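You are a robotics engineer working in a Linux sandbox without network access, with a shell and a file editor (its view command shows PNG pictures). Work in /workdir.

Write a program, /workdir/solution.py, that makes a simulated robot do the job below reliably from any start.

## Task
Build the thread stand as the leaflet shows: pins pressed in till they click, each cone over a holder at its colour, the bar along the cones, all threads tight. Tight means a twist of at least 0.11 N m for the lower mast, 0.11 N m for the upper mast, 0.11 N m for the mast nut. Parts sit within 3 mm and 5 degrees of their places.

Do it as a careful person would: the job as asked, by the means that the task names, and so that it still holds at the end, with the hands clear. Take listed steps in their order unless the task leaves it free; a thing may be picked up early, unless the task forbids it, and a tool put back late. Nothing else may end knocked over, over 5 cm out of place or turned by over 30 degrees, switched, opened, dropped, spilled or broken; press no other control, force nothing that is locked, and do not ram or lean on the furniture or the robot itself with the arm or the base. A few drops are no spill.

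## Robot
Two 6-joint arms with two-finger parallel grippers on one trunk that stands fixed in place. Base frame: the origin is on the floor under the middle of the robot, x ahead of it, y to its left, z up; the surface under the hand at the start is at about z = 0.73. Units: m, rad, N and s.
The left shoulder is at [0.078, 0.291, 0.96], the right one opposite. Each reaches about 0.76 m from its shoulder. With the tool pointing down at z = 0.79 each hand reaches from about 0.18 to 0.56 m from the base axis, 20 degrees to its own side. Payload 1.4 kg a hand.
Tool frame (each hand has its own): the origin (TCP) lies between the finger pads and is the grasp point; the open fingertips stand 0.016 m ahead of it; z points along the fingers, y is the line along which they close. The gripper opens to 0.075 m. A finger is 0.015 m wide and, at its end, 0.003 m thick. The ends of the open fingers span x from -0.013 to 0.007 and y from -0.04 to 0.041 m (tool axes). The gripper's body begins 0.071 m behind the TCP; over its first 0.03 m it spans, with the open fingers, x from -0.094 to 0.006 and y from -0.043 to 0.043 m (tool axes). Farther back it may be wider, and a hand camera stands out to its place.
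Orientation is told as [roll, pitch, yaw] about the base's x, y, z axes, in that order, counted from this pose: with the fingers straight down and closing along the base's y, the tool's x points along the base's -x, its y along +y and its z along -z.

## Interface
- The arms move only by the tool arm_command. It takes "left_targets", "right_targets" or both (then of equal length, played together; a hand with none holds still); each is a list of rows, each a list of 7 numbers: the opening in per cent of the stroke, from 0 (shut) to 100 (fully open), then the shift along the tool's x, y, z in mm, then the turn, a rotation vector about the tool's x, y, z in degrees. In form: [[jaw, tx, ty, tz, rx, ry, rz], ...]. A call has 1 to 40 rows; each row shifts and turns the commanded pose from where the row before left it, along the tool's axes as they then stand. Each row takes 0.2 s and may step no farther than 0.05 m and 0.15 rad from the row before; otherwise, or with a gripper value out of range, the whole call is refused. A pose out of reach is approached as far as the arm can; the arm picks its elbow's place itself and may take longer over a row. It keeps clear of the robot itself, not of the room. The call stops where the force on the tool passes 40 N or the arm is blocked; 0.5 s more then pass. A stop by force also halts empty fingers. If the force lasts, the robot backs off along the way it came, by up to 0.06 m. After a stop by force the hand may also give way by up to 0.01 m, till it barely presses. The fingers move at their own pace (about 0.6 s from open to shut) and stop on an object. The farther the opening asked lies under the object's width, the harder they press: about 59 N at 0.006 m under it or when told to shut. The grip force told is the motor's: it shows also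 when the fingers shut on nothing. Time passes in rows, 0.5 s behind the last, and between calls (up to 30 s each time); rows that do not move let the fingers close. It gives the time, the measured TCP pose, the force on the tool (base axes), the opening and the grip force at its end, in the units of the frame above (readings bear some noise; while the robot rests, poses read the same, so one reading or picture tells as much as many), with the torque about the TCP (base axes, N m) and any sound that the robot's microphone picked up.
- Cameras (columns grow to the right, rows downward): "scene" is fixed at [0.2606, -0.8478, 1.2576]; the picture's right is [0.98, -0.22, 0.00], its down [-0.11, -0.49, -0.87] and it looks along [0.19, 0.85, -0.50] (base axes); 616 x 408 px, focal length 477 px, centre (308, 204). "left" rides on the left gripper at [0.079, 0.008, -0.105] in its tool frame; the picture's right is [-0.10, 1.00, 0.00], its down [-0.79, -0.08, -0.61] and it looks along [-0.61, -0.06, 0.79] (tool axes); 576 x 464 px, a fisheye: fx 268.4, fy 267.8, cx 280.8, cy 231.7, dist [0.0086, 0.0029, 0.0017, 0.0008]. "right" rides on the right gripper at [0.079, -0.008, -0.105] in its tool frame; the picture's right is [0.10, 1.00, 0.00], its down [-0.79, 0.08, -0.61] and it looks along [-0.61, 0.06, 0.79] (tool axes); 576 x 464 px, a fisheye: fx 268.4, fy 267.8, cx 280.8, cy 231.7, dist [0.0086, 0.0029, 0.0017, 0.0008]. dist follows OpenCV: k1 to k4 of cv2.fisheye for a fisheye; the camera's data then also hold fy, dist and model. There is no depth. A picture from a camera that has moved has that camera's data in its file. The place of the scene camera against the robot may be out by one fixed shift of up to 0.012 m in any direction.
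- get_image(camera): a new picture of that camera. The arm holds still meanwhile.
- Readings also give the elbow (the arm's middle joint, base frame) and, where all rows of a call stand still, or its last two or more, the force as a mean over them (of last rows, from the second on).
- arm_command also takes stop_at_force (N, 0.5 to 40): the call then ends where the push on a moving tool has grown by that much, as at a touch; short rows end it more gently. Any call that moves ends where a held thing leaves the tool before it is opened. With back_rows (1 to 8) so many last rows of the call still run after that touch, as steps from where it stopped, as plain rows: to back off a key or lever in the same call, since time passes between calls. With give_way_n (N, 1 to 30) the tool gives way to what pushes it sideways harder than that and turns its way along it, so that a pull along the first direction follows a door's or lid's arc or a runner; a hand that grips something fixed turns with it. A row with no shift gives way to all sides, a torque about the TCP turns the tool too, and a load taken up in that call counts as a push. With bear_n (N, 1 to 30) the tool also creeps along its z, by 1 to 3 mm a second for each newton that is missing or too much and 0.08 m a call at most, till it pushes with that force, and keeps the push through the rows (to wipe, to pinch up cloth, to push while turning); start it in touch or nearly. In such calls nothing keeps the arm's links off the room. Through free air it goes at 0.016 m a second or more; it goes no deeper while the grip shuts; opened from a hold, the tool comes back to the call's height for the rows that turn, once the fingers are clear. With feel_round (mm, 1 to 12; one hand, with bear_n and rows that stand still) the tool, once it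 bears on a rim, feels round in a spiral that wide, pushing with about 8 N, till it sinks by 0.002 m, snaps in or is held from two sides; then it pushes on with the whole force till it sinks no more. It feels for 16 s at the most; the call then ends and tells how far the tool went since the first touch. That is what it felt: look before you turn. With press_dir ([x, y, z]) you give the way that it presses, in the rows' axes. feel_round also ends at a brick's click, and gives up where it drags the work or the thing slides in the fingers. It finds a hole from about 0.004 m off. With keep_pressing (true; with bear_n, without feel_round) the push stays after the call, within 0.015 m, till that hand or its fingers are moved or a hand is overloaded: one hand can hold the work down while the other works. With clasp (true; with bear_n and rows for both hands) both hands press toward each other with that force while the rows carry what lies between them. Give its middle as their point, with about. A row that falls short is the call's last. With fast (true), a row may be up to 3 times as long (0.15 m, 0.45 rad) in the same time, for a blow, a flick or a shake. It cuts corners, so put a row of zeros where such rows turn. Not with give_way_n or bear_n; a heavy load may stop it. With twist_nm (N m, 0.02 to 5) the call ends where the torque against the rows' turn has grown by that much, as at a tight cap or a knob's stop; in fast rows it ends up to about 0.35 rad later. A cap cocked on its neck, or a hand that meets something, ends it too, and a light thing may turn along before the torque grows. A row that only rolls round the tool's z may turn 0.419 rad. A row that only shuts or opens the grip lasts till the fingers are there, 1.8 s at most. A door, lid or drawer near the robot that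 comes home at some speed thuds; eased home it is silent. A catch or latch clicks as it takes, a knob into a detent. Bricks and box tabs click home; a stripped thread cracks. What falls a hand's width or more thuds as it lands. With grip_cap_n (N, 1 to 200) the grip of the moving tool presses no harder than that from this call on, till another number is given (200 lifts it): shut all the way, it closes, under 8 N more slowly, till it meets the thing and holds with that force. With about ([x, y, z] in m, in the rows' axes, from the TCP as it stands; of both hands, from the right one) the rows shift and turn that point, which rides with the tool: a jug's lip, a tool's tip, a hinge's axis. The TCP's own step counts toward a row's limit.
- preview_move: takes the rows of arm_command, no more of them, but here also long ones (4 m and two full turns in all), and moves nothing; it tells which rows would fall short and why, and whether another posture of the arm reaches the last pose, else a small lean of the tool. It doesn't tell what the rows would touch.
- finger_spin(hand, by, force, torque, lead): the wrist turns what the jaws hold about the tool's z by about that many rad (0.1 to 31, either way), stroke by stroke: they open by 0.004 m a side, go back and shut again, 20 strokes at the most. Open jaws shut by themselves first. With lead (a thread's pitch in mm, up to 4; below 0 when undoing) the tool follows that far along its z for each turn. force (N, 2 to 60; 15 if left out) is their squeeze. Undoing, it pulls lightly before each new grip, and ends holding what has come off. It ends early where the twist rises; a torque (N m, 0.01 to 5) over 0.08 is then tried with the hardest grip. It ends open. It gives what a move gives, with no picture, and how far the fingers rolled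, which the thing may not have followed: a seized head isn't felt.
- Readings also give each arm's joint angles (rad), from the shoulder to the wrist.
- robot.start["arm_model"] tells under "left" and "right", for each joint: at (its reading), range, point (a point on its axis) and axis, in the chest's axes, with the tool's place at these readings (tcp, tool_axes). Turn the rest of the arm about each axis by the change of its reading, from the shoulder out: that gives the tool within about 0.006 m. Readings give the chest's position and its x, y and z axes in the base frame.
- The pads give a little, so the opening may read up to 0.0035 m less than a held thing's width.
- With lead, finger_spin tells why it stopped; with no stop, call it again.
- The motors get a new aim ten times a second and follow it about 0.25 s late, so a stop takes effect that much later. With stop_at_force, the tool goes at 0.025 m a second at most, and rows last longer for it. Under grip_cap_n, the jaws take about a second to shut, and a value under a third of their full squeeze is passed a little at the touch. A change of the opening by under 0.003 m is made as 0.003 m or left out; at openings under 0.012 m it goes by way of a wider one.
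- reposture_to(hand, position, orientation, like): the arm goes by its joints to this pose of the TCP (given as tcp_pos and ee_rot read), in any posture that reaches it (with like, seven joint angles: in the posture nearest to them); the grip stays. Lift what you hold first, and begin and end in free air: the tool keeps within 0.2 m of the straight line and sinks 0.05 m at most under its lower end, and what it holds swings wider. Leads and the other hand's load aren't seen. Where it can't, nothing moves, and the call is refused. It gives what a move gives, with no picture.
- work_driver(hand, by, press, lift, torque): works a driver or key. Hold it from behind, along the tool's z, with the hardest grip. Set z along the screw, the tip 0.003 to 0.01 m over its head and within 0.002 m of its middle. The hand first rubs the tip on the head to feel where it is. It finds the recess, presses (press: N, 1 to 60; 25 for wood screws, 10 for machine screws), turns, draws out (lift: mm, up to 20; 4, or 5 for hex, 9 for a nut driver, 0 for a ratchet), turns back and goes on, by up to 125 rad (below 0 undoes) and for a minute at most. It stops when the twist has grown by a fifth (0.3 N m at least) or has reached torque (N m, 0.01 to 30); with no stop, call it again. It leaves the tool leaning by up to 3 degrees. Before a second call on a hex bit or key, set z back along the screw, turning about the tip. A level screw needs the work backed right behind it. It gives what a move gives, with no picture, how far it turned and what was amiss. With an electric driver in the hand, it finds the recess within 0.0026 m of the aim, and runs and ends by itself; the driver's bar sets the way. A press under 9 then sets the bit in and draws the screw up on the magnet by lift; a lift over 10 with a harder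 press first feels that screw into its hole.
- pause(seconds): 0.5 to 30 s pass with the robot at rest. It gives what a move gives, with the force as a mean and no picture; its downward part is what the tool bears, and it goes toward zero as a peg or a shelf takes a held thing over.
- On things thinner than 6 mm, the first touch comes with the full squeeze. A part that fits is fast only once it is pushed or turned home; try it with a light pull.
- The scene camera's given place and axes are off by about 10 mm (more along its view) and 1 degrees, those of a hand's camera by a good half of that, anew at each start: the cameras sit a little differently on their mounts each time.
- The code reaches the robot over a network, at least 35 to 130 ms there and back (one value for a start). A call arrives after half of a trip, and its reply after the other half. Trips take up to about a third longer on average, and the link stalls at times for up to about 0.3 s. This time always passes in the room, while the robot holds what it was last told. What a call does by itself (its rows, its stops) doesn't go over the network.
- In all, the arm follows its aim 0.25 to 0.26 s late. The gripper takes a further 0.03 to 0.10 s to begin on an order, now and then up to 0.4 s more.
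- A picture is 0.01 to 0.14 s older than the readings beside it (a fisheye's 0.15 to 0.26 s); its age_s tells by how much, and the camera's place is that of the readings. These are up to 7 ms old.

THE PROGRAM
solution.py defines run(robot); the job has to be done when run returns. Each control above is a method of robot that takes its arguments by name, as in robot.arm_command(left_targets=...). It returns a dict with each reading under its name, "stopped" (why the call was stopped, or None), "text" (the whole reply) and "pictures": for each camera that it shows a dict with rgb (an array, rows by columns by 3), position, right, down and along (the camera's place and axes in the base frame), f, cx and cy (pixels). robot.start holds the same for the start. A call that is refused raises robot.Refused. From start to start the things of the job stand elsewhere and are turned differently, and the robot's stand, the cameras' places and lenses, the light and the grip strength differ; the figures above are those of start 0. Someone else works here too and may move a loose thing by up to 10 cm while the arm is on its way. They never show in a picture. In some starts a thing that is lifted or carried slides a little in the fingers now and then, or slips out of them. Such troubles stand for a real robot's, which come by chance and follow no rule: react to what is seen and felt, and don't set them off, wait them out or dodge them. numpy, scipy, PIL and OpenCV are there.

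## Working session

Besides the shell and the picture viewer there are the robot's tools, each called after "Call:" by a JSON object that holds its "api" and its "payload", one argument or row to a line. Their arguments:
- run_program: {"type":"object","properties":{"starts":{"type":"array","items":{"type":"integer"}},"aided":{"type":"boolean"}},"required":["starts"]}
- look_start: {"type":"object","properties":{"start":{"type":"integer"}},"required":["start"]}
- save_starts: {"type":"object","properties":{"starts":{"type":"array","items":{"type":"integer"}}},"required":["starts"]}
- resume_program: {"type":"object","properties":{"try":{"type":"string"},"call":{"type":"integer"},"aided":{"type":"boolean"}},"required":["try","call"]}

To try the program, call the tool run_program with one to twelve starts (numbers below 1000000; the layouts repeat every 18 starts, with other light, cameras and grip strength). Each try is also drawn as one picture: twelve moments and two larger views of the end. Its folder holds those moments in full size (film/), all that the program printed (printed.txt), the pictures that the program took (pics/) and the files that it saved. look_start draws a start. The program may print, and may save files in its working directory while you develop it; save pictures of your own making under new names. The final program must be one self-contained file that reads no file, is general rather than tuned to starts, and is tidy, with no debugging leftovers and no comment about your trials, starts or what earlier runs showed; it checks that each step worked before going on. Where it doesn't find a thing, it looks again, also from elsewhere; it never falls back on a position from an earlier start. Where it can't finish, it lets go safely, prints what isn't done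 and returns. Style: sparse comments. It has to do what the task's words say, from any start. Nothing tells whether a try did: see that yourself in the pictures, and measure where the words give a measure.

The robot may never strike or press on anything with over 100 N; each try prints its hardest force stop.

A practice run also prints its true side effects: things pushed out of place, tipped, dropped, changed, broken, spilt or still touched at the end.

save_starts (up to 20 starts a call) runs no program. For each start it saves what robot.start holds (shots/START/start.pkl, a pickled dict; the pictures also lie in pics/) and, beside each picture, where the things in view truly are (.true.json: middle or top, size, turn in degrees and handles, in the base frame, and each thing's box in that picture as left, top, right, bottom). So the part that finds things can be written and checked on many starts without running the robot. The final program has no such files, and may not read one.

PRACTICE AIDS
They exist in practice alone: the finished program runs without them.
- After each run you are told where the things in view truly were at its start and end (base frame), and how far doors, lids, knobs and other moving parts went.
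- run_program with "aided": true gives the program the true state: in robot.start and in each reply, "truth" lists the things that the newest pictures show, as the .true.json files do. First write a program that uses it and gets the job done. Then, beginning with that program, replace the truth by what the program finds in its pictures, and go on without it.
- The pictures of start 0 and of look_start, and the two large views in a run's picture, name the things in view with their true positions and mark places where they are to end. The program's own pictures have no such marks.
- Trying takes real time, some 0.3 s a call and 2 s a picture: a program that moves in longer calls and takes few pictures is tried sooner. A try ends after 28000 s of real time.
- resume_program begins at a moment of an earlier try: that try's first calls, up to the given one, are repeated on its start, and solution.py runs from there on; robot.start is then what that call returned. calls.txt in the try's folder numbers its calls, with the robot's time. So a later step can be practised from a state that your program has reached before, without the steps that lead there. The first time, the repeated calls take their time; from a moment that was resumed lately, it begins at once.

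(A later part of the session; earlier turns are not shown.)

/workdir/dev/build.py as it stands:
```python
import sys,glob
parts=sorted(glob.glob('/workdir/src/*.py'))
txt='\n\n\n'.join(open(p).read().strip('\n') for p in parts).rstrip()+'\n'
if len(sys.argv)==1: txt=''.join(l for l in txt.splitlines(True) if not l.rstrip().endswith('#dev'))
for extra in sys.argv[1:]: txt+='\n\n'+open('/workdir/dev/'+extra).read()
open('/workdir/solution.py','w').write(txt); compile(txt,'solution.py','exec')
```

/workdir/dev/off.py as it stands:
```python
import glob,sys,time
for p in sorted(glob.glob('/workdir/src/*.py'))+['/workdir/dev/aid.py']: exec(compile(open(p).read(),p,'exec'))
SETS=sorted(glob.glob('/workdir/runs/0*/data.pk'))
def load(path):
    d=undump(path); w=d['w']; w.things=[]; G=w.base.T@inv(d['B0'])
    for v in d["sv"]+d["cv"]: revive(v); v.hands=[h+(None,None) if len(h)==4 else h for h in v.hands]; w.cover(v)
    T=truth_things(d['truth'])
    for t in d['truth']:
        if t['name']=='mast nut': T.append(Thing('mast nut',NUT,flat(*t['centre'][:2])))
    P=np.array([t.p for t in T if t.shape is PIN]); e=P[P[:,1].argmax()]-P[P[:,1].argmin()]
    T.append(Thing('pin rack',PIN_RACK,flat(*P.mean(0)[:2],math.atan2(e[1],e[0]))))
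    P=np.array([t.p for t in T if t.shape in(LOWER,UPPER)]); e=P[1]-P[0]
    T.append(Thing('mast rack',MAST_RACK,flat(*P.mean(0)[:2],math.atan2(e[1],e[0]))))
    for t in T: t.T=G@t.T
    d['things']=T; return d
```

```bash
cd /workdir && cat src/40_arm.py; cat dev/aid.py 2>/dev/null || ls dev
```

```text
# ---------------------------------------------------------------- the arms

STROKE = 0.075
STRAIGHT = 0.3
REACH = np.array([0.5, 0.45, 0.4, 0.22, 0.18, 0.1])
STIFFNESS = np.array([80, 80, 80, 10, 10, 10])
# The robot rounds the steps of a row; given in these units, they add up to a known aim.
GRAIN = np.repeat([0.0001, 0.01 * DEG], 3)
FRICTION = np.array([4, 10.5, 7.5, 7, 7.5, 6.5]) / 1000
APEX = np.array([(0.0036, -0.0404, 0.016), (0.0036, 0.0404, 0.016)])


class Calibration:
    """Where a hand and its camera truly are, given the joint readings."""
    # joint offsets, sag under gravity, play of the first two joints, arm's foot, flange, camera
    SIGMA = np.r_[[0.015] * 3, [0.035] * 3, 0.0005, 0.001, 0.002, 0.0005, 0.002, [0.003] * 3, [0.015] * 3,
                  [0.0006] * 3, [0.004] * 3, [0.005] * 3, [0.009] * 3]
    MEAN = np.r_[[0] * 6, 0.0005, 0.001, 0.001, 0.002, 0.005, [0] * 18]

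    def __init__(self, kin, lens, mount):
        self.kin, self.lens, self.nominal, self.tips = kin, lens, mount, None
        self.set(self.MEAN)

    def set(self, x):
        self.x = x
        self.foot = shift(*self.kin.foot) @ twist(x[11:17]) @ shift(*-self.kin.foot)
        self.flange, self.mount = twist(x[17:23]), self.nominal @ twist(x[23:29])

    def terms(self, q, way):
        """How the first eleven parameters turn each joint."""
        T, P, A = self.kin.chain(q)
        P, A = np.moveaxis(P, -2, 0), np.moveaxis(A, -2, 0)
        weights = [(1.5, (P[1] + P[2]) / 2), (1.0, (P[2] + P[3]) / 2), (1.55, (P[4] + T[..., :3, 3]) / 2)]
        M = np.tile(np.eye(6, 11), (*np.shape(q)[:-1], 1, 1))
        for j in (1, 2, 3):
            lever = sum(9.81 * mass * (centre - P[j]) for mass, centre in weights[j - 1:])
            M[..., j, j + 5] = A[j, ..., 1] * lever[..., 0] - A[j, ..., 0] * lever[..., 1]
        M[..., 0, 9], M[..., 1, 10] = -way, np.tanh(M[..., 1, 6] / 0.3)
        return M

    def tool(self, q, way=0.0):
        return self.foot @ self.kin.fk(q + self.terms(q, way) @ self.x[:11]) @ self.flange

    def camera(self, q, way):
        """The camera's pose, and how it moves with the parameters (a twist in the base frame)."""
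        M = self.terms(q, way)
        T, P, A = self.kin.chain(q + M @ self.x[:11])
        T = self.foot @ T @ self.flange
        J = np.hstack([np.vstack([np.cross(P, A).T, A.T]) @ M, adjoint(shift(*self.kin.foot)),
                       adjoint(T), adjoint(T @ self.mount)])
        return T @ self.mount, J


def calibrate(arms, sightings):
    """Fits the arms' errors to their fingertips and to sightings of the base; those of a group saw it in one place."""
    groups = sorted({s.group for s in sightings})
    places = {s.group: s.view.T @ s.seen for s in sightings}
    places = {g: flat(*T[:2, 3], yaw_of(T)) for g, T in places.items()}
    n = len(Calibration.SIGMA)
    for _ in range(8):
        size = n * len(arms) + 3 * len(groups)
        H, b = np.eye(size), np.zeros(size)
        for k, arm in enumerate(arms):
            cal, own = arm.cal, np.arange(n) + n * k
            H[own, own] = cal.SIGMA ** -2
            b[own] = (cal.MEAN - cal.x) / cal.SIGMA ** 2
            if cal.tips is not None:
                pixels = [cal.lens.pixels(tf(inv(cal.mount @ twist(d)), APEX)).ravel()
                          for d in np.vstack([np.zeros(6), 1e-5 * np.eye(6)])]
                J = (np.array(pixels[1:]) - pixels[0]).T / 1e-5
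                H[np.ix_(own[23:], own[23:])] += J.T @ J / 0.5 ** 2
                b[own[23:]] += J.T @ (cal.tips.ravel() - pixels[0]) / 0.5 ** 2
        for s in sightings:
            arm, B = s.view.arm, places[s.group]
            camera, J = arm.cal.camera(s.view.q, s.view.way)
            r = untwist(inv(s.seen) @ inv(camera) @ B)
            J = np.hstack([adjoint(inv(B)) @ J, -np.eye(6)[:, [0, 1, 5]]])
            own = np.r_[np.arange(n) + n * arms.index(arm), np.arange(3) + n * len(arms) + 3 * groups.index(s.group)]
            s.misfit = r @ s.weight @ r
            W = s.weight / (1 + s.misfit / 20)
            H[np.ix_(own, own)] += J.T @ W @ J
            b[own] += J.T @ W @ r
        step = np.linalg.solve(H, b)
        for k, arm in enumerate(arms):
            arm.cal.set(arm.cal.x + step[n * k:n * k + n])
        for g, move in zip(groups, step[n * len(arms):].reshape(-1, 3)):
            places[g] = places[g] @ flat(*move, z=0)
    return places


class Sighting:
    """Where the base lay in one picture."""

    def __init__(self, view, fit, group):
        self.view, self.seen, self.group, self.misfit = view, inv(view.T) @ fit.T, group, 0.0
        cov = 2 * np.linalg.inv(fit.info + np.eye(6)) + camera_doubt(view, fit.T, 0.0006, 0.002)
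        self.weight = np.linalg.inv(cov)


class Arm:
    def __init__(self, robot, name):
        start = robot.start
        self.robot, self.name = robot, name
        self.kin = Kinematics(start["arm_model"][name], np.array(start["chest position"]))
        self.q, self.way = self.kin.q0, 0.0
        self.read(start)
        lens = View(start["pictures"][name])
        self.cal = Calibration(self.kin, lens, inv(self.reading) @ lens.T)
        self.command, self.adrift, self.jaw = self.reading, True, STROKE
        self.bias, self.friction = np.zeros(6), FRICTION
        self.held, self.grip, self.barred = None, None, []

    def read(self, reply):
        def get(key):
            return np.array(reply[f"{self.name}_{key}"])
        self.reading = pose(Rot.from_euler("xyz", get("ee_rot")).as_matrix() @ DOWN, get("tcp_pos"))
        q, coarse = self.kin.ik(self.reading), get("joint angles")[[0, 1, 3, 4, 5, 6]]
        if q is None or np.abs(q - coarse).max() > 0.01:
            q = coarse
        self.way = float(np.clip(self.way + (q[0] - self.q[0]) / 0.002, -1, 1))
        self.q, self.width = q, float(get("grip_width"))
        self.force, self.moment, self.squeeze = get("contact_force"), get("moment"), float(get("grip_force"))  #dev
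        self.text, self.stopped = reply["text"], reply["stopped"]

    @property
    def T(self):
        return self.cal.tool(self.q, self.way)

    def bearing(self, p):
        return math.atan2(p[1] - self.kin.foot[1], p[0] - self.kin.foot[0])

    def span(self, p):
        return norm((p - self.kin.foot)[:2])

    def balls(self, Q, width=None, load=True):
        """Spheres that fill the arm, the hand and what it holds, for some postures."""
        Q = np.atleast_2d(Q)
        T, P, _ = self.kin.chain(Q + self.cal.terms(Q, 0) @ self.cal.x[:11])
        hand = hand_balls(max(self.width, self.jaw) if width is None else width, self.cal.mount)
        if self.held and load:
            hand = np.vstack([hand, np.c_[tf(self.grip, self.held.shape.balls[:, :3]), self.held.shape.balls[:, 3]]])
        links = [(P[:, j] + s * (P[:, j + 1] - P[:, j]))[:, None] for j, parts in ((1, 4), (2, 6), (3, 2))
                 for s in np.arange(1, parts + 1) / parts]
        X = np.concatenate([*links, hand[:, :3] @ T[:, :3, :3].transpose(0, 2, 1) + T[:, None, :3, 3]], 1)
        return tf(self.cal.foot, X), np.r_[[0.045] * len(links), hand[:, 3]]

    def solve(self, T, margin=0.03):
        """The joint readings at which the hand truly has the pose T."""
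        aim = T
        for _ in range(3):
            q = self.kin.ik(aim)
            if q is None:
                if aim is not T:
                    return None
                aim = self.reading @ inv(self.T) @ T
                continue
            aim = T @ inv(self.cal.tool(q, self.way)) @ self.kin.fk(q)
        return self.kin.ik(aim, margin)

    def play(self, poses, jaws=None, **options):
        """Commands these poses, a row each. Tells whether all rows ran."""
        jaws = [self.jaw] * len(poses) if jaws is None else jaws
        for first in range(0, len(poses), 40):
            aim, rows = self.command, []
            for T, jaw in zip(poses[first:first + 40], jaws[first:]):
                step = np.round(untwist(inv(aim) @ T) / GRAIN) * GRAIN
                aim = aim @ twist(step)
                rows.append([float(np.clip(jaw / STROKE * 100, 0, 100)), *map(float, step[:3] * 1000),
                             *map(float, step[3:] / DEG)])
            try:
                self.read(self.robot.arm_command(**{self.name + "_targets": rows}, **options))
            except self.robot.Refused as refusal:
                raise Trouble(f"a move of the {self.name} arm was refused: {refusal}") from refusal
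            self.command, self.jaw = aim, jaw
            ran, lost = not self.stopped and "out of reach" not in self.text, "left the tool" in self.text
            if not ran:
                self.command, self.adrift = self.reading, True
                if "now the measured one" not in self.text and not lost:
                    self.realign()
            if lost:
                self.read(self.robot.pause(seconds=0.5))
            if self.held and not self.jaw and self.width < 0.0035:
                part, self.held = self.held, None
                raise Slip(part)
            if not ran:
                return False
        return True

    def realign(self):
        """Makes the robot's aim known again: rows count from it, and a stop leaves it only near the reading."""
        T = self.reading
        angles = Rot.from_matrix(T[:3, :3] @ DOWN).as_euler("xyz")
        try:
            self.read(self.robot.reposture_to(hand=self.name, position=T[:3, 3].tolist(), orientation=angles.tolist(),
                                              like=np.insert(self.q, 2, 0).tolist()))
            self.command, self.adrift = T, False
        except self.robot.Refused:
            rows = [[self.jaw / STROKE * 100, 0, 0, -0.5, 0, 0, 0]] * 4
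            self.read(self.robot.arm_command(**{self.name + "_targets": rows}, stop_at_force=0.5))
            self.command = self.reading
            dev_note(self, "reposture refused")  #dev

    def steps(self, waypoints, pace):
        """Postures from the present one through the waypoints, a row apart, easing out at the end."""
        path = [self.q]
        for q in waypoints:
            T = self.kin.fk(np.linspace(path[-1], q, 9))
            moves = np.array([untwist(inv(a) @ b) for a, b in zip(T, T[1:])])
            way, turn = norm(moves[:, :3], axis=1).max(), norm(moves[:, 3:], axis=1).max()
            size = 8 * max(way / pace, turn / min(0.135, 5 * pace))
            path += list(np.linspace(path[-1], q, int(size) + 2)[1:]) + [q] * int(size > 3 and q is not waypoints[-1])
        last = path.pop()
        if np.abs(last - path[-1]) @ REACH > 0.006:
            path += [path[-1] + share * (last - path[-1]) for share in (0.55, 0.85)]
        return np.array(path + [last])

    def lead(self, path, slack=0.002):
        """The commands for a path: each joint that has to move is led by what friction holds it back."""
        commands, way = [], np.zeros(6)
        far = np.abs(path[-1] - path[0]) + np.ptp(path, axis=0) > 2 * slack
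        for k in range(1, len(path)):
            ahead = path[min(k + 1, len(path) - 1)] - path[k - 1]
            way = np.where(far & (np.abs(ahead) > 1e-4), np.sign(ahead), way)
            commands.append(path[k] + self.bias + way * self.friction)
        return np.array(commands), way

    def learn(self, command, way, moved):
        """Notes how far the joints have stayed behind their commands."""
        way = np.where((way == 0) & (np.abs(moved) > 0.003), np.sign(moved), way)
        lag = command - self.q - self.bias
        news = np.where(way == 0, (lag - np.clip(lag, -self.friction, self.friction)) / 2,
                        np.where(np.abs(moved) > 0.002, lag - way * self.friction, 0.003 * way))
        self.bias = np.clip(self.bias + 0.45 * news, -0.04, 0.04)
        self.friction = np.clip(self.friction + 0.15 * news * way, 0.3 * FRICTION, 2 * FRICTION)

    def rows_to(self, commands):
        poses = [self.command]
        low = np.maximum(self.kin.limit[:, 0] + 0.005, [-9, -9, STRAIGHT, -9, -9, -9])
        for T in self.kin.fk(np.clip(commands, low, self.kin.limit[:, 1] - 0.005)):
            step = untwist(inv(poses[-1]) @ T)
            n = int(max(norm(step[:3]) / 0.049, norm(step[3:]) / 0.148)) + 1
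            poses += [poses[-1] @ twist(step * k / n) for k in range(1, n)] + [T]
        return poses[1:]

    def follow(self, waypoints, pace=0.035, learn=True, push=None, **options):
        """Moves through some postures. push is a point of the tool and a force that it exerts meanwhile."""
        path = self.steps(waypoints, pace)
        commands, way = self.lead(path)
        if push:
            commands += [self.strain(q, *push) for q in path[1:]]
        poses = self.rows_to(commands)
        ran = self.play(poses + poses[-1:], **options)
        dev_lag(self, path, commands, way, ran, learn and not push)  #dev
        if ran and learn and not push:
            self.learn(commands[-1], way, self.q - path[0])
        return ran

    def postures(self, poses):
        path = [self.solve(T, 0.01) for T in poses]
        if any(q is None for q in path):
            raise Trouble(f"a move is out of the {self.name} arm's reach")
        return path

    def slide(self, T, pace=0.012, **options):
        """Moves the hand in a straight line."""
        start = self.T
        step = untwist(inv(start) @ T)
        n = int(max(norm(step[:3]) / 0.02, norm(step[3:]) / 0.1)) + 1
        return self.follow(self.postures([start @ twist(step * k / n) for k in range(1, n + 1)]), pace, **options)

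    def settle(self, T, tolerance=0.001, point=(0, 0, 0), tries=6, upright=0.4):
        """Nudges the joints till a point of the tool is where the pose T puts it; height counts less."""
        goal, scale = tf(T, point), np.array([1, 1, upright, 0.06, 0.06, 0.04])
        for attempt in range(tries + 1):
            now = self.T
            error = np.r_[goal - tf(now, point), untwist(T @ inv(now))[3:]] * scale
            if norm(error) < tolerance or attempt == tries:
                break
            _, P, A = self.kin.chain(self.q)
            J = np.vstack([np.cross(A, tf(now, point) - P).T, A.T]) * scale[:, None]
            best = (np.inf, None)
            for mask in range(1, 64):
                use = np.array([mask >> j & 1 for j in range(6)], bool)
                dq = np.zeros(6)
                dq[use] = np.linalg.lstsq(J[:, use], error, rcond=None)[0]
                cost = norm(error - J @ dq) ** 2 + norm(J[:, use] * 0.0025) ** 2
                if cost < best[0] and np.abs(dq[use]).min() > 0.002 and np.abs(dq).max() < 0.15:
                    best = (cost, dq)
            if best[1] is None or not self.follow([self.q + best[1]]):
                break
        return norm(error)

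    def strain(self, q, point, force):
        """How far the commands have to lie beyond q for a point of the tool to exert this force."""
        T, P, A = self.kin.chain(q)
        return np.cross(A, tf(T, point) - P) @ force / STIFFNESS

    def bear(self, T, point, force, rows=3):
        """Exerts a force at the pose T without the soft joints giving way sideways."""
        q = self.postures([T])[0]
        goal = q + self.bias + self.strain(q, point, force)
        start = self.kin.ik(self.command)
        return self.play(self.rows_to([*np.linspace(goal if start is None else start, goal, rows + 1)[1:], goal]))

    def set_jaw(self, width):
        """Takes the push off the joints, then opens or shuts the fingers."""
        poses = self.rows_to([self.q + self.bias] * 2)
        self.play(poses + poses[-1:] * 2, [self.jaw] * len(poses) + [width] * 2)
import pickle, os, time, sys
np.set_printoptions(precision=2,suppress=True,linewidth=200)
MM=np.r_[[1e3]*3,[1/DEG]*3]
class Proxy:
    """counts calls, keeps the truth"""
    def __init__(s,robot,n=0): s.r=robot; s.n=n; s.start=robot.start; s.Refused=robot.Refused; s.truth=robot.start.get('truth',[]); s.last=None; s.known={}
    def __getattr__(s,k):
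        f=getattr(s.r,k)
        def g(**kw):
            s.n+=1; d=f(**kw); s.last=d
            with open('log.txt','a') as fh: fh.write(f"#{s.n} {k} "+str({a:(b if not a.endswith('targets') else len(b)) for a,b in kw.items()})+' '+(extra(d['text']) if k!='get_image' else '')+'\n')
            if (d.get('stopped') and 'torque grew' not in d['text']) or 'out of reach' in d['text']: print('#',s.n,extra(d['text'])[:260])
            if d.get('pictures'):
                s.truth=d.get('truth',[]); names={t['name'] for t in s.truth}
                s.known.update({(t['name'],tuple(t['centre'])):t for t in s.truth})
            if 'heard' in d['text'] and 'snap' not in d['text']: print('#',s.n,extra(d['text'])[:260])
            return d
        return g
def extra(text):
    keep=[l for l in text.split('\n') if not l.startswith(('left_','right_','chest','clock','left joints','right joints','stops so far'))]
    return ' | '.join(keep)
SH={'spool pin':PIN,'lower mast':LOWER,'upper mast':UPPER,'cone holder':HOLDER,'thread guide bar':BAR}
def truth_things(start):
    import json
    out=[]
    for t in start:
        n=t['name']; sh=CONE if 'thread cone' in n else Base() if 'base' in n else SH.get(n)
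        if sh is None: continue
        out.append(Thing(n,sh,flat(*t['centre'][:2],t['yaw']*DEG,t['foot_top_z'][0])))
    return out
def aided_world(w,layout=None):
    w.things=truth_things(layout or w.robot.start['truth'])
    w.base=[t for t in w.things if 'base' in t.name][0]; w.base.shape.order=COLOURS
    P=np.array([t.p for t in w.things if t.shape is PIN]); d=P[P[:,1].argmax()]-P[P[:,1].argmin()]
    w.things.append(Thing('pin rack',PIN_RACK,flat(*P.mean(0)[:2],math.atan2(d[1],d[0]))))
    P=np.array([t.p for t in w.things if t.shape in(LOWER,UPPER)]); d=P[1]-P[0]
    w.things.append(Thing('mast rack',MAST_RACK,flat(*P.mean(0)[:2],math.atan2(d[1],d[0]))))
    w.things.append(Thing('leaflet',Block(.1,.3,0,.22),flat(w.base.p[0]+.22,w.base.p[1]+.02)))
def regauge(w,B0):
    G=w.base.T@inv(B0); w.gauge=G
    for t in w.things:
        if t is not w.base: t.T=G@t.T
def overlay(view,items,name,scale=3,crop=None):
    im=cv2.resize(np.clip(view.img*1.3,0,255).astype(np.uint8)[...,::-1],None,fx=scale,fy=scale,interpolation=cv2.INTER_CUBIC)
    for k,s in enumerate(items):
        for u,v in s.uv: cv2.circle(im,(int((u+.5)*scale),int((v+.5)*scale)),1,[(0,255,0),(0,0,255),(255,0,255),(0,255,255)][k%4],-1)
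    if crop is not None:
        u,v=view.project(np.array(crop)); u=int(np.clip(u*scale,288,im.shape[1]-288)); v=int(np.clip(v*scale,232,im.shape[0]-232)); im=im[v-232:v+232,u-288:u+288]
    cv2.imwrite(name,im)
def checkpoint(w,name):
    r=w.robot; w.robot=None
    for a in w.arms: a.robot=None
    ims=[]
    class P(pickle.Pickler):
        def persistent_id(s,o):
            if isinstance(o,(Lathe,Tinted)):
                for k,v in globals().items():
                    if v is o: return 'G'+k
            if isinstance(o,np.ndarray) and o.size>100000 and o.dtype!=np.uint8: return 'N'
            if isinstance(o,type) and o.__name__ in globals() and globals()[o.__name__] is o and o.__module__==Thing.__module__: return 'G'+o.__name__
    with open(name+'.ck','wb') as f: P(f).dump((w.__dict__,r.n))
    w.robot=r
    for a in w.arms: a.robot=r
    print('checkpoint',name,'call',r.n,'real %.0f cpu %.0f'%(time.time()-T00,time.process_time()))
def restore(robot,path,cls):
    class U(pickle.Unpickler):
        def persistent_load(s,i): return None if i=='N' else globals()[i[1:]]
    d,n=U(open(path,'rb')).load(); w=cls.__new__(cls); w.__dict__.update(d); w.robot=Proxy(robot,n)
    for a in w.arms:
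        a.robot=w.robot; a.barred=getattr(a,'barred',[])
        if not hasattr(a,'bias'): a.bias,a.friction,a.adrift=np.zeros(6),FRICTION,True
    for v in [s.view for s in w.sightings]+w.earlier: revive(v)
    return w
def true_of(w,name,near):
    L=[t for t in w.robot.truth if t['name']==name]
    if not L: return None
    return min(L,key=lambda t:norm(np.array(t['centre'])-near))
def st(a,tag): print(tag,'#',a.robot.n,a.T[:3,3]*1e3,'F',a.force,'w %.1f %.0f'%(a.width*1e3,a.squeeze),extra(a.text)[:200] if not a.stopped else '')

T00=time.time(); OVER=True
def fmt(x):
    if isinstance(x,(float,np.floating)): return '%.2f'%x
    return str(x)
def dev_note(w,*a): print('  #%d'%w.robot.n,*map(fmt,a))
def dev_fit(w,tag,thing,view,fit):
    tr=[t for t in w.robot.truth if t['name']==thing.name]
    tr=min(tr,key=lambda t:norm(np.array(t['centre'])-thing.p)) if tr else None
    print('  #%d'%w.robot.n,tag,thing.name,untwist(inv(thing.T)@fit.T)*MM,'score %.2f n %d share %.2f'%(fit.score,fit.count,fit.share),tr and (tr['centre'][:2],tr['foot_top_z'][0],tr['yaw'],tr['tilt']) or '')
    if OVER:
        os.makedirs('o',exist_ok=True); overlay(view,fit.sights(fit.T),'o/%03d_%s.jpg'%(w.robot.n,tag.split()[0]),2)
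def hull_of(things):
    P=np.vstack([tf(t.T,t.shape.balls[:,:3])[:,:2] for t in things]); return cv2.convexHull(P.astype(np.float32))
def dev_steps(w,first=0,last=99):
    for k,step in enumerate(w.steps()):
        if first<=k<=last:
            dev_mark(w,f's{k}',step[0]); w.persist(w.mount,*step)
def dev_mark(w,name,*a):
    print('\nMARK',name,*a,'t=%.0f'%(w.robot.last or {}).get('clock',0),end=' ')
    S=w.sightings
    if name[0]=='s': w.sightings=[]
    checkpoint(w,name); w.sightings=S
def dev_trouble(w):
    import traceback
    print('   at',' < '.join('%s:%d'%(f.name,f.lineno) for f in traceback.extract_tb(sys.exc_info()[2])[::-1]),'#',w.robot.n)
    w.robot.get_image(camera='scene')
    print('   truth',[(t['name'],t['centre'],t['tilt']) for t in w.robot.truth if t['tilt']>2])
    S=w.sightings; w.sightings=[] if w.ground is not None else S; checkpoint(w,'t%d'%w.robot.n); w.sightings=S
def revive(v):
    rows, cols = np.indices(v.rgb.shape[:2])
    v.inside = np.hypot(cols - v.c[0], rows - v.c[1]) < 280
    v.inside[:3] = v.inside[-3:] = v.inside[:, :3] = v.inside[:, -3:] = False
    v.gain = 170 / max(np.percentile(v.rgb[v.inside], 90), 30)
    for k in ('img','slopes','tinted'): v.__dict__.pop(k,None)
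def dump(obj,name):
    class P(pickle.Pickler):
        def persistent_id(s,o):
            if isinstance(o,(Lathe,Tinted)):
                for k,v in globals().items():
                    if v is o: return 'G'+k
            if isinstance(o,Proxy) or isinstance(o,np.ndarray) and o.size>100000 and o.dtype!=np.uint8: return 'N'
            if isinstance(o,type) and o.__name__ in globals() and globals()[o.__name__] is o and o.__module__==Thing.__module__: return 'G'+o.__name__
    with open(name,'wb') as f: P(f).dump(obj)
def undump(path):
    class U(pickle.Unpickler):
        def persistent_load(s,i): return None if i=='N' else globals()[i[1:]]
    return U(open(path,'rb')).load()
def dev_found(w,thing,score):
    tr=[t for t in getattr(w.robot,'known',{}).values() if t['name']==thing.name]
    e=min([norm(np.array(t['centre'][:2])-thing.p[:2]) for t in tr]+[9.999])
    print('   ',thing.name[:9],'%.2f'%score,thing.p*1e3//1,'%.0f'%(e*1e3),end=';')
import builtins
class Quiet:
    """keeps the tool's reply short: everything goes to log.out"""
    f=None
def print(*a,**k):
    if Quiet.f is None: Quiet.f=open('out.txt','a') if LIVE else sys.stdout
    builtins.print(*a,**{**k,"file":Quiet.f,"flush":True})
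    if LIVE and a and str(a[0]).startswith(('Trouble','Giving','Not fit','The thread','The hands')): builtins.print(*a)
LIVE=sys.argv[0].endswith(('solution.py','robot_link.py'))

def dev_lag(a,path,commands,way,ran,learn):
    load=a.cal.terms(a.q,0)[[1,2,3],[6,7,8]]
    with open('lag.pk','ab') as f: pickle.dump(dict(n=a.robot.n,arm=a.name,q0=path[0],goal=path[-1],q=a.q,cmd=commands[-1],way=way,ran=ran,learn=learn,load=load,held=a.held and a.held.name,lag=np.array([a.bias+a.friction,a.bias-a.friction]),F=a.force,rows=len(commands),by=sys._getframe(2).f_code.co_name,p=a.T[:3,3]),f)
```

```bash
cd /workdir && ls runs/055_start220 runs/055_start220/film; cat runs/055_start220/printed.txt; sed -n 590,625p runs/055_start220/calls.txt | cut -c1-260; cat dev/t54.py
```

```text
runs/055_start220:
calls.txt
film
film.png
pics
printed.txt
solution.py

runs/055_start220/film:
00_0s.png
01_60s.png
02_121s.png
03_239s.png
04_374s.png
05_582s.png
06_802s.png
07_989s.png
08_1221s.png
09_1672s.png
10_2058s.png
11_2434s.png
Trouble: the cone holder doesn't find its place.
Trouble: the cone holder doesn't find its place.
Trouble: the cone holder doesn't find its place.
Trouble: the cone holder doesn't find its place.
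Trouble: the cone holder doesn't find its place.
Trouble: the cone holder doesn't find its place.
Giving up: trying again didn't help.
Not fitted: cone holder, cone holder, cone holder, red thread cone, black thread cone, blue thread cone, brown thread cone, thread guide bar, mast nut.
590 1090.4 s arm_command
591 1091.7 s arm_command
592 1093.1 s arm_command
593 1094.5 s arm_command
594 1096.3 s arm_command
595 1096.3 s get_image
596 1100.6 s arm_command
597 1100.7 s get_image
598 1104.7 s arm_command
599 1107.1 s arm_command
600 1108.5 s arm_command
601 1109.4 s arm_command
602 1110.8 s arm_command
603 1112.2 s arm_command
604 1113.5 s arm_command
605 1114.9 s arm_command
606 1116.3 s arm_command
607 1117.2 s arm_command
608 1118.2 s arm_command
609 1119.2 s arm_command
610 1120.3 s arm_command
611 1121.5 s arm_command
612 1122.9 s arm_command
613 1124.2 s arm_command
614 1125.6 s arm_command
615 1127.0 s arm_command
616 1127.9 s arm_command
617 1128.9 s arm_command
618 1129.9 s arm_command
619 1130.9 s arm_command
620 1132.6 s arm_command
621 1134.0 s arm_command
622 1135.4 s arm_command
623 1136.7 s arm_command
624 1138.1 s arm_command
625 1139.5 s arm_command
exec(open('/workdir/dev/off.py').read())
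import json
d='/workdir/runs/055_start220/pics/'
def V(k):
    j=json.load(open(d+k+'.json')); j['rgb']=cv2.imread(d+k+'.png')[...,::-1].copy(); return View(j)
st=pickle.load(open('/workdir/shots/4/start.pkl','rb'))
class R: start=st; Refused=KeyError
w=Builder(R); arm=w.right
base=Thing('base',Base(),flat(.455,-.128,76*DEG)); base.shape.order=COLOURS; base.shape.filled={0,1,2,3}
parts=[Thing('p',sh,seated(base.T,s),np.eye(4)) for sh in FAST for s in SEATS[sh]]
rel=None
for k in sys.argv[1:]:
    v=V(k+'_right'); T=v.T@inv(arm.cal.nominal); v.cover('hand',T,finger_slices(.038))
    tilt=math.atan2(norm(T[:2,2]),-T[2,2])
    h=Thing('h',HOLDER,T@nominal_grip(HOLDER,tilt))
    A=adjoint(inv(nominal_grip(HOLDER,tilt)))
    f=max((Fit([v],[h],h.T@twist([0,0,dz,0,p,0]),spread(.003,.003,.003,.03,.08,.001)) for p in(-.2,0,.2) for dz in (-.005,0,.005)),key=lambda f:f.merit)
    h.T=f.T; v.cover(h,h.T,HOLDER.slices)
    best=None; rng=np.random.default_rng(0)
    for n in range(25 if rel is None else 3):
        g=base.T if rel is None else rel
        if rel is None: g=v.T@twist(rng.normal(size=6)*[.008,.008,.008,.03,.03,.03])@inv(v.T)@g
        for s in (1,.5,.3):
            b=Fit([v],[base]+parts,g,camera_doubt(v,g,.005*s*(1+n%3),.015*s)); g=b.T
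        if best is None or b.merit>best.merit: best=b
    rel=best.T
    X=inv(best.T)@h.T
    print(k,'tilt %.2f'%tilt,'holder %.2f n%d'%(f.score,f.count),'base %.2f n%d'%(best.score,best.count),'foot-pin',(X[:3,3]-(-.065,AXIS_Y,PLATE+.068))*1e3,'axis',X[:3,2]/DEG,'grip',(inv(T)@h.T)[:3,3]*1e3,(inv(T)@h.T)[:3,2],flush=True)
    overlay(v,f.sights(f.T)+best.sights(best.T),'/workdir/v/o%s.png'%k,2)
```

```bash
cd /workdir && sed -n 1,277p src/20_shapes.py
```

```text
# ---------------------------------------------------------------- the parts
# An edge sample is a row: point, tangent, and the colour step from the right to the left of the tangent
# as a camera sees it (zero where it may be any step).

DARK, LIGHT, ANY = (-1, -1, -1), (1, 1, 1), (0, 0, 0)
COLOURS = ("brown", "blue", "black", "red")
LABEL_STEP = {"brown": (0.1, -0.5, -0.8), "blue": (-0.7, -0.1, 0.7), "black": DARK, "red": (0.3, -0.7, -0.65)}
PLATE, BOSS, MAST_JOINT, MAST_TOP, AXIS_Y = 0.019, 0.027, 0.137, 0.227, 0.007
STATIONS = (-0.145, -0.065, 0.065, 0.145)


def line(a, b, pitch, step=ANY):
    a, b = np.array(a, float), np.array(b, float)
    n = max(2, int(norm(b - a) / pitch))
    return np.c_[a + (np.arange(n)[:, None] + 0.5) / n * (b - a), np.tile(np.r_[unit(b - a), step], (n, 1))]


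def ring(centre, r, n, step=ANY):
    a = (np.arange(n) + 0.5) * 2 * math.pi / n
    out = np.c_[np.cos(a), np.sin(a), 0 * a]
    return np.c_[centre + r * out, np.cross(UP, out), np.tile(step, (n, 1))]


def corners(x0, x1, y0, y1, z):
    return np.array([(x0, y0, z), (x1, y0, z), (x1, y1, z), (x0, y1, z)])


def stance(shape, pitch):
    """A part's pose on the ground with its middle over the origin and its top tipped forward by pitch."""
    R = rotv([0, pitch, 0])
    return pose(R, -R @ shape.middle * LEVEL - (shape.skin @ R.T)[:, 2].min() * UP)


class Lathe:
    """A turned part, given by its outline as (radius, height) in mm, and the bores in its foot and its top."""

    def __init__(self, outline, step=ANY, bores=(0, 0), rims=()):
        self.outline, self.step, self.bores, self.rims = np.array(outline) / 1000, step, np.array(bores) / 1000, rims
        self.radius, self.height = self.outline.max(0)
        self.size = max(self.radius, self.height / 2)
        spans = [(a, b) for a, b in zip(self.outline, self.outline[1:]) if b[1] - a[1] > 0.002]
        self.solids, self.slices, balls = [], [], []
        for a, b in spans:
            cuts = np.linspace(a, b, int((b[1] - a[1]) / 0.03) + 2)
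            for lo, hi in zip(cuts, cuts[1:]):
                self.solids.append((0, 0, 0, 0, max(lo[0], hi[0]), lo[1], hi[1]))
                self.slices.append(np.vstack([ring((0, 0, z), r, 12)[:, :3] for r, z in (lo, hi)]))
            for r, z in np.linspace(a, b, int((b[1] - a[1]) / 0.012) + 2):
                rim = ring((0, 0, z), r - 0.004, 8)[:, :3] if r > 0.005 else [(0, 0, z)]
                balls += [(*p[:2], np.clip(z, 0.004, self.height - 0.004), 0.004) for p in rim]
        self.balls, self.core = np.array(balls), np.outer([0.3, 0.45, 0.6], self.height * UP)
        z = np.unique(np.r_[self.outline[:, 1], np.arange(0, self.height, 0.012)])
        self.skin = np.vstack([np.c_[side * self.radius_at(z), 0 * z, z] for side in (1, -1)])
        z = np.linspace(0.07, 0.93, 7) * self.height
        r = self.radius_at(z)
        self.middle = np.average(z, weights=r * r) * UP
        self.inner = np.vstack([np.c_[0 * z, side * np.maximum(r - 0.004, 0), z] for side in (-0.8, 0, 0.8)])
        self.outer = np.vstack([*(np.c_[0 * z, side * (r + 0.008), z] for side in (1, -1)),
                                np.outer([-0.01, self.height + 0.01] * 2, UP)])
        self.pitches = [[0.0], np.arange(57, 124, 3) * DEG] + [[math.pi]] * int(self.height < 2 * self.radius)

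    def radius_at(self, z):
        return np.interp(z, self.outline[:, 1], self.outline[:, 0])

    def hides(self, X, eye):
        along = np.geomspace(0.0015, 0.12, 20)[:, None, None]
        P = X + along * (eye - X) / norm(eye - X, axis=1, keepdims=True)
        r = np.interp(P[..., 2], self.outline[:, 1], self.outline[:, 0], left=0, right=0)
        return (np.hypot(P[..., 0], P[..., 1]) < r - 0.0002).any(0)

    def edges(self, eye):
        rho, phi = math.hypot(eye[0], eye[1]), math.atan2(eye[1], eye[0])
        found = []
        for (r0, z0), (r1, z1) in zip(self.outline, self.outline[1:]):
            if z1 - z0 < 0.004:
                continue
            c = (r0 + (r1 - r0) / (z1 - z0) * (eye[2] - z0)) / max(rho, 1e-6)
            for side in (1, -1) if abs(c) < 0.98 else ():
                a = phi + side * math.acos(c)
                ends = [(r * math.cos(a), r * math.sin(a), z) for r, z in ((r0, z0), (r1, z1))]
                found.append(line(*ends[::side], 0.003, self.step))
        for r, z in np.array(self.rims).reshape(-1, 2) / 1000:
            found.append(ring((0, 0, z), r, int(np.clip(r * 2000, 12, 36))))
        for r, z, side in zip(self.bores, (0, self.height), (-1, 1)):
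            if r and side * (eye[2] - z) > 0.1 * rho:
                found.append(ring((0, 0, z), r, 16, side * np.array(DARK)))
        E = np.vstack(found)
        return E[~self.hides(E[:, :3], eye)]


class Block:
    """A box that stands on its frame's origin."""

    def __init__(self, length, width, low, high):
        self.x, self.y, self.height = length / 2, width / 2, high
        self.radius = self.size = math.hypot(self.x, self.y)
        self.solids = [(0, 0, self.x, self.y, 0, 0, high)]
        cuts = np.linspace(-self.x, self.x, int(length / 0.04) + 2)
        self.slices = [np.vstack([corners(a, b, -self.y, self.y, z) for z in (low, high)])
                       for a, b in zip(cuts, cuts[1:])]
        r, self.core = high / 2, np.array([(share * self.x, 0, 0.7 * high) for share in (-0.7, -0.1, 0.1, 0.7)])
        self.balls = np.array([(x, y, r, r) for x in np.linspace(r - self.x, self.x - r, int(length / 0.015))
                               for y in (r - self.y, self.y - r)])

    def sides(self, eye):
        """The four top edges, and whether the side face under each is in view."""
        top = corners(-self.x, self.x, -self.y, self.y, self.height)
        seen = (eye[1] < -self.y, eye[0] > self.x, eye[1] > self.y, eye[0] < -self.x)
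        return zip(top, np.roll(top, -1, 0), seen)


class Tinted(Block):
    """A yellow or wooden block, with holes along its top."""

    def __init__(self, length, width, height, holes=()):
        super().__init__(length, width, 0, height)
        self.holes, self.middle, self.pitches = holes, height / 2 * UP, [np.arange(-30, 31, 2) * DEG]
        self.skin = np.outer(np.linspace(-self.x, self.x, 28), (1, 0, 0))
        self.inner = self.skin[1::2] + self.middle
        self.outer = np.vstack([*(self.inner + (0, side * (self.y + 0.009), 0) for side in (1, -1)),
                                np.outer((-1, 1) * 3, (self.x + 0.012, 0, 0)) + self.middle])

    def edges(self, eye):
        step, found = (0.5, 0.2, -0.8), []
        for a, b, seen in self.sides(eye):
            if eye[2] > self.height:
                found.append(line(a, b, 0.006, LIGHT if seen else step))
            elif seen:
                found.append(line(b, a, 0.006, step))
            if seen:
                found.append(line(a * (1, 1, 0), b * (1, 1, 0), 0.006, step))
        if eye[2] > self.height + 0.02:
            found += [ring((x, 0, self.height), r, 10, DARK) for x, r in self.holes]
        return np.vstack(found)


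class Base(Block):
    def __init__(self):
        super().__init__(0.39, 0.11, 0.004, PLATE)
        self.solids += [(0, AXIS_Y, 0, 0, 0.013, 0, BOSS), (0, AXIS_Y, 0, 0, 0.004, 0, BOSS + 0.012)]
        self.order, self.filled = None, set()

    def edges(self, eye):
        found = [line(a, b, 0.007, LIGHT if seen else DARK) for a, b, seen in self.sides(eye)]
        for k, x in enumerate(STATIONS):
            if k not in self.filled:
                found.append(ring((x, AXIS_Y, PLATE), 0.004, 12, DARK))
            label = corners(x - 0.025, x + 0.025, -0.051, -0.033, PLATE)
            step = LABEL_STEP[self.order[k]] if self.order else ANY
            found += [line(a, b, 0.004, step) for a, b in zip(label, np.roll(label, -1, 0))]
        return np.vstack(found)


PIN = Lathe([(3.2, 0), (3.9, 0.8), (3.9, 79.2), (3.2, 80)], rims=[(3.6, 0.4), (3.6, 79.6)])
LOWER = Lathe([(8.6, 0), (8.6, 110), (4, 110.1), (4, 122)], bores=(4.2, 0),
              rims=[(8.6, 0), (8.4, 110), (3.7, 122)])
UPPER = Lathe([(8.6, 0), (8.6, 90), (4, 90.1), (4, 116)], bores=(4.2, 0),
              rims=[(8.6, 0), (8.4, 90), (3.7, 116)])
HOLDER = Lathe([(22, 0), (21.5, 8), (15.5, 37)], LIGHT, bores=(4.6, 4.6), rims=[(22, 0), (15.5, 37)])
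CONE = Lathe([(26, 0), (26, 8), (28.8, 9), (20.5, 93), (12.7, 99), (12, 110)], bores=(0, 9.5),
             rims=[(26, 0), (28.8, 9), (20.5, 93), (12.7, 99), (12, 110)])
NUT = Lathe([(13.7, 0), (13.7, 22)], DARK, bores=(4, 0), rims=[(13.7, 0), (13.5, 22)])
BAR = Tinted(0.316, 0.018, 0.012, [(0, 0.0045)] + [(x, 0.0028) for x in STATIONS])
EDGEWISE = Tinted(0.316, 0.012, 0.018)
PIN_RACK = Tinted(0.18, 0.044, 0.028)
MAST_RACK = Tinted(0.11, 0.05, 0.014)

FAST = (PIN, LOWER, UPPER)
THREADED = {LOWER: 0.004, UPPER: 0.004, NUT: 0.008}
PITCH, TWIST = 0.00125, 0.28

# How a part is held: the grasp's height and its way back from the middle, the opening to come with, the width held.
Hold = namedtuple("Hold", "height back gape across")
HOLDS = {PIN: Hold(0.056, 0, 0.026, 0.008), LOWER: Hold(0.082, 0, 0.04, 0.018), UPPER: Hold(0.064, 0, 0.04, 0.018),
         HOLDER: Hold(0.022, 0, 0.066, 0.041), CONE: Hold(0.074, 0, 0.074, 0.047), NUT: Hold(0.0185, 0, 0.05, 0.028),
         BAR: Hold(0.0195, 0.04, 0.042, 0.018), EDGEWISE: Hold(0.024, 0.02, 0.03, 0.012)}

# Where parts go, in the leaflet's order: the foot's place in the base's frame, the height at which the part
# meets its mate, and the play there.
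Seat = namedtuple("Seat", "x z entry play")
SEATS = {PIN: [Seat(x, PLATE - 0.012, PLATE, 0.0016) for x in STATIONS],
         LOWER: [Seat(0, BOSS, BOSS + 0.012, 0.0022)],
         UPPER: [Seat(0, MAST_JOINT, MAST_JOINT + 0.012, 0.0022)],
         HOLDER: [Seat(x, PLATE, PLATE + 0.068, 0.0018) for x in STATIONS],
         CONE: [Seat(x, PLATE, PLATE + 0.068, 0.006) for x in STATIONS],
         BAR: [Seat(0, MAST_TOP, MAST_TOP + 0.026, 0.0014)],
         NUT: [Seat(0, MAST_TOP + 0.012, MAST_TOP + 0.026, 0.0022)]}

# What is on the table: name, shape, paint, number.
Kind = namedtuple("Kind", "name shape paint count")
KINDS = {kind.name: kind for kind in [
    *(Kind(f"{colour} thread cone", CONE, colour, 1) for colour in COLOURS),
    Kind("thread guide bar", BAR, "yellow", 1), Kind("pin block", PIN_RACK, "wood", 1),
    Kind("peg board", MAST_RACK, "wood", 1), Kind("lower mast", LOWER, "dark", 1),
    Kind("upper mast", UPPER, "steel", 1), Kind("spool pin", PIN, "steel", 4),
    Kind("cone holder", HOLDER, "cream", 4), Kind("mast nut", NUT, "dark", 1)]}
MAST_SLOTS = ("peg board", (-0.03, 0.03), 0.016)
SLOTS = {PIN: ("pin block", (-0.066, -0.022, 0.022, 0.066), 0.006), LOWER: MAST_SLOTS, UPPER: MAST_SLOTS}


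class Thing:
    """Something at the pose T; seat is its pose in the base's frame once it is part of the stand."""

    def __init__(self, name, shape, T, seat=None):
        self.name, self.shape, self.T, self.seat, self.slot = name, shape, T, seat, None
        self.fallen, self.under = lean_of(T) > 0.05 or shape is EDGEWISE, []
        self.relayed = shape in FAST  # if need be it goes to its seat from hand to hand, not by way of the table

    @property
    def p(self):
        return self.T[:3, 3]

    @property
    def middle(self):
        return tf(self.T, self.shape.middle)

    def reversed(self, way):
        """The part end for end in its place, shifted by way along itself."""
        other = Thing(self.name, self.shape, self.T @ pose(DOWN, (self.shape.height + way) * UP))
        other.under = self.under
        return other

    def doubt(self, slack, height, lean, turn):
        """The covariance of its pose if it may have shifted on the table; how a fallen part lies is less sure."""
        if not self.fallen:
            return level_spread(self.T, slack, height, lean, turn)
        A = adjoint(shift(*self.shape.middle))
        return A @ level_spread(self.T, slack, 2 * height, 10 * lean, min(slack / self.shape.size, 0.2)) @ A.T


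def attitude(thing):
    """The heading towards which a part is tipped, and by how much."""
    if isinstance(thing.shape, Lathe):
        return math.atan2(thing.T[1, 2], thing.T[0, 2]), lean_of(thing.T)
    return yaw_of(thing.T), -math.asin(thing.T[2, 0])


class Solids:
    """Distances from points to a set of things."""

    def __init__(self, things):
        rows = [(inv(t.T), s) for t in things for s in t.shape.solids]
        self.frames = np.array([T[:3] for T, _ in rows])
        self.size = np.array([s for _, s in rows], float)

    def distance(self, X):
        P = (X @ self.frames[:, :, :3].reshape(-1, 3).T).reshape(X.shape[:-1] + (-1, 3)) + self.frames[:, :, 3]
        cx, cy, hx, hy, r, z0, z1 = self.size.T
        dx, dy = np.abs(P[..., 0] - cx) - hx, np.abs(P[..., 1] - cy) - hy
        side = np.hypot(np.maximum(dx, 0), np.maximum(dy, 0)) + np.minimum(np.maximum(dx, dy), 0) - r
        cap = np.maximum(z0 - P[..., 2], P[..., 2] - z1)
        return (np.hypot(np.maximum(side, 0), np.maximum(cap, 0)) + np.minimum(np.maximum(side, cap), 0)).min(-1)


# The finger in slices from its tip back: z, front x, back x, thickness.
FINGER = np.array([(16, 7, 2, 2.5), (8, 7, -7, 4.5), (0, 7, -13, 6), (-10, 7, -20, 8), (-25, 7, -33, 14),
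                   (-40, 7, -52, 21), (-52, 7, -94, 25), (-71, 7, -94, 25)]) / 1000


def finger_slices(width):
    cuts = [[corners(back, front, side * width / 2, side * (width / 2 + thick), z)
             for z, front, back, thick in FINGER] for side in (1, -1)]
    body = [np.vstack([corners(-0.094, 0.008, y, y + 0.03, z) for z in (-0.062, -0.13)])
            for y in (-0.06, -0.03, 0, 0.03)]
    return [np.vstack(pair) for side in cuts for pair in zip(side, side[1:])] + body


def hand_balls(width, camera):
    fingers = [(3, 13.5, 2.5), (3, 7, 3), (-4, 6, 3), (3, -2, 4), (-9, -3, 4), (1, -14, 5), (-16, -14, 5),
               (-1, -28, 8), (-26, -28, 8), (-5, -45, 12), (-27, -45, 12), (-50, -49, 12),
               (-6, -63, 13), (-32, -63, 13), (-57, -63, 13), (-82, -63, 13)]
    balls = [(x, side * (width * 500 + r), z, r) for x, z, r in fingers for side in (1, -1)]
    balls += [(x, y, -87, 17) for x in (-9, -44, -79) for y in (-30, 0, 30)]
    balls += [(-44, 0, -125, 42), (-44, 0, -165, 45), (20, 0, -122, 12), (50, 0, -118, 12)]
    return np.vstack([np.array(balls) / 1000, np.r_[tf(camera, (0, 0, -0.01)), 0.022]])
```

```bash
cd /workdir && python3 dev/build.py aid.py && wc -l solution.py
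```

```text
2924 solution.py
```

Call:
{"api": "run_program", "payload": {
  "starts": [220,238,256],
  "aided": true
}}

```text
start 220: the program ran to its end; ended at 1673 s after 865 calls; force stops 0; side effects: none; picture: runs/056_start220/film.png
truly, at the start (base frame, m): cone stand base middle [0.636, -0.1, 0.749], turned 73.0 degrees; cone holder middle [0.472, 0.358, 0.748], turned -87.0 degrees; brown thread cone middle [0.67, -0.438, 0.785], turned 124.0 degrees; cone holder middle [0.396, 0.235, 0.748], turned -87.0 degrees; blue thread cone middle [0.398, -0.308, 0.785], turned 36.0 degrees; cone holder middle [0.394, 0.062, 0.748], turned 10.0 degrees; black thread cone middle [0.54, -0.393, 0.785], turned -98.0 degrees; cone holder middle [0.379, -0.142, 0.748], turned 155.0 degrees; red thread cone middle [0.381, -0.417, 0.785], turned -107.0 degrees; thread guide bar middle [0.482, -0.136, 0.736], turned -85.0 degrees; spool pin middle [0.475, 0.221, 0.776], turned 4.0 degrees; spool pin middle [0.478, 0.177, 0.776], turned 4.0 degrees; spool pin middle [0.481, 0.133, 0.776], turned 4.0 degrees; spool pin middle [0.483, 0.089, 0.776], turned 4.0 degrees; lower mast middle [0.641, 0.284, 0.807], turned 16.0 degrees; upper mast middle [0.658, 0.226, 0.804], turned 16.0 degrees
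truly, at the end (base frame, m): cone stand base middle [0.534, -0.096, 0.749], turned 70.0 degrees; brown thread cone middle [0.475, -0.23, 0.804], turned 147.0 degrees; blue thread cone middle [0.506, -0.154, 0.804], turned 71.0 degrees; black thread cone middle [0.548, -0.031, 0.804], turned -85.0 degrees; red thread cone middle [0.577, 0.042, 0.804], turned -54.0 degrees; thread guide bar middle [0.527, -0.093, 0.963], turned -112.0 degrees; lower mast middle [0.528, -0.094, 0.818], turned -22.0 degrees; upper mast middle [0.528, -0.094, 0.925], turned -10.0 degrees; mast nut middle [0.528, -0.094, 0.98], turned 48.0 degrees; pin block middle [0.472, 0.151, 0.744], turned -86.0 degrees; peg board middle [0.639, 0.256, 0.744], turned -73.0 degrees
Trouble: the black thread cone has been moved.
The thread stand is built.

start 238: the program ran to its end; ended at 1782 s after 875 calls; force stops 0; side effects: none; picture: runs/056_start238/film.png
truly, at the start (base frame, m): cone stand base middle [0.636, -0.1, 0.749], turned 73.0 degrees; cone holder middle [0.472, 0.358, 0.748], turned -87.0 degrees; brown thread cone middle [0.67, -0.438, 0.785], turned 124.0 degrees; cone holder middle [0.396, 0.235, 0.748], turned -87.0 degrees; blue thread cone middle [0.398, -0.308, 0.785], turned 36.0 degrees; cone holder middle [0.394, 0.062, 0.748], turned 10.0 degrees; black thread cone middle [0.54, -0.393, 0.785], turned -98.0 degrees; cone holder middle [0.379, -0.142, 0.748], turned 155.0 degrees; red thread cone middle [0.381, -0.417, 0.785], turned -107.0 degrees; thread guide bar middle [0.482, -0.136, 0.736], turned -85.0 degrees; spool pin middle [0.475, 0.221, 0.776], turned 4.0 degrees; spool pin middle [0.478, 0.177, 0.776], turned 4.0 degrees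; spool pin middle [0.481, 0.133, 0.776], turned 4.0 degrees; spool pin middle [0.483, 0.089, 0.776], turned 4.0 degrees; lower mast middle [0.641, 0.284, 0.807], turned 16.0 degrees; upper mast middle [0.658, 0.226, 0.804], turned 16.0 degrees
truly, at the end (base frame, m): cone stand base middle [0.456, -0.154, 0.749], turned 76.0 degrees; brown thread cone middle [0.414, -0.293, 0.804], turned 138.0 degrees; blue thread cone middle [0.434, -0.217, 0.804], turned 79.0 degrees; black thread cone middle [0.464, -0.09, 0.804], turned -44.0 degrees; red thread cone middle [0.486, -0.013, 0.804], turned -52.0 degrees; thread guide bar middle [0.45, -0.154, 0.963], turned -104.0 degrees; lower mast middle [0.45, -0.153, 0.818], turned -31.0 degrees; upper mast middle [0.45, -0.153, 0.925], turned -19.0 degrees; mast nut middle [0.45, -0.153, 0.98], turned 75.0 degrees; pin block middle [0.472, 0.151, 0.744], turned -85.0 degrees; peg board middle [0.642, 0.256, 0.744], turned -74.0 degrees
Trouble: the cone holder has been moved.
The thread stand is built.

start 256: the program ran to its end; ended at 1707 s after 870 calls; force stops 0; side effects: none; picture: runs/056_start256/film.png
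truly, at the start (base frame, m): cone stand base middle [0.636, -0.1, 0.749], turned 73.0 degrees; cone holder middle [0.472, 0.358, 0.748], turned -87.0 degrees; brown thread cone middle [0.67, -0.438, 0.785], turned 124.0 degrees; cone holder middle [0.396, 0.235, 0.748], turned -87.0 degrees; blue thread cone middle [0.398, -0.308, 0.785], turned 36.0 degrees; cone holder middle [0.394, 0.062, 0.748], turned 10.0 degrees; black thread cone middle [0.54, -0.393, 0.785], turned -98.0 degrees; cone holder middle [0.379, -0.142, 0.748], turned 155.0 degrees; red thread cone middle [0.381, -0.417, 0.785], turned -107.0 degrees; thread guide bar middle [0.482, -0.136, 0.736], turned -85.0 degrees; spool pin middle [0.475, 0.221, 0.776], turned 4.0 degrees; spool pin middle [0.478, 0.177, 0.776], turned 4.0 degrees; spool pin middle [0.481, 0.133, 0.776], turned 4.0 degrees; spool pin middle [0.483, 0.089, 0.776], turned 4.0 degrees; lower mast middle [0.641, 0.284, 0.807], turned 16.0 degrees; upper mast middle [0.658, 0.226, 0.804], turned 16.0 degrees
truly, at the end (base frame, m): cone stand base middle [0.451, -0.155, 0.749], turned 76.0 degrees; brown thread cone middle [0.408, -0.294, 0.804], turned 153.0 degrees; blue thread cone middle [0.429, -0.216, 0.804], turned 94.0 degrees; black thread cone middle [0.461, -0.09, 0.804], turned -44.0 degrees; red thread cone middle [0.479, -0.014, 0.804], turned -52.0 degrees; thread guide bar middle [0.444, -0.154, 0.963], turned -103.0 degrees; lower mast middle [0.445, -0.153, 0.818], turned -34.0 degrees; upper mast middle [0.445, -0.153, 0.925], turned -18.0 degrees; mast nut middle [0.445, -0.153, 0.98], turned 92.0 degrees; pin block middle [0.475, 0.151, 0.744], turned -87.0 degrees; peg board middle [0.641, 0.256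, 0.744], turned -71.0 degrees
The thread stand is built.
```

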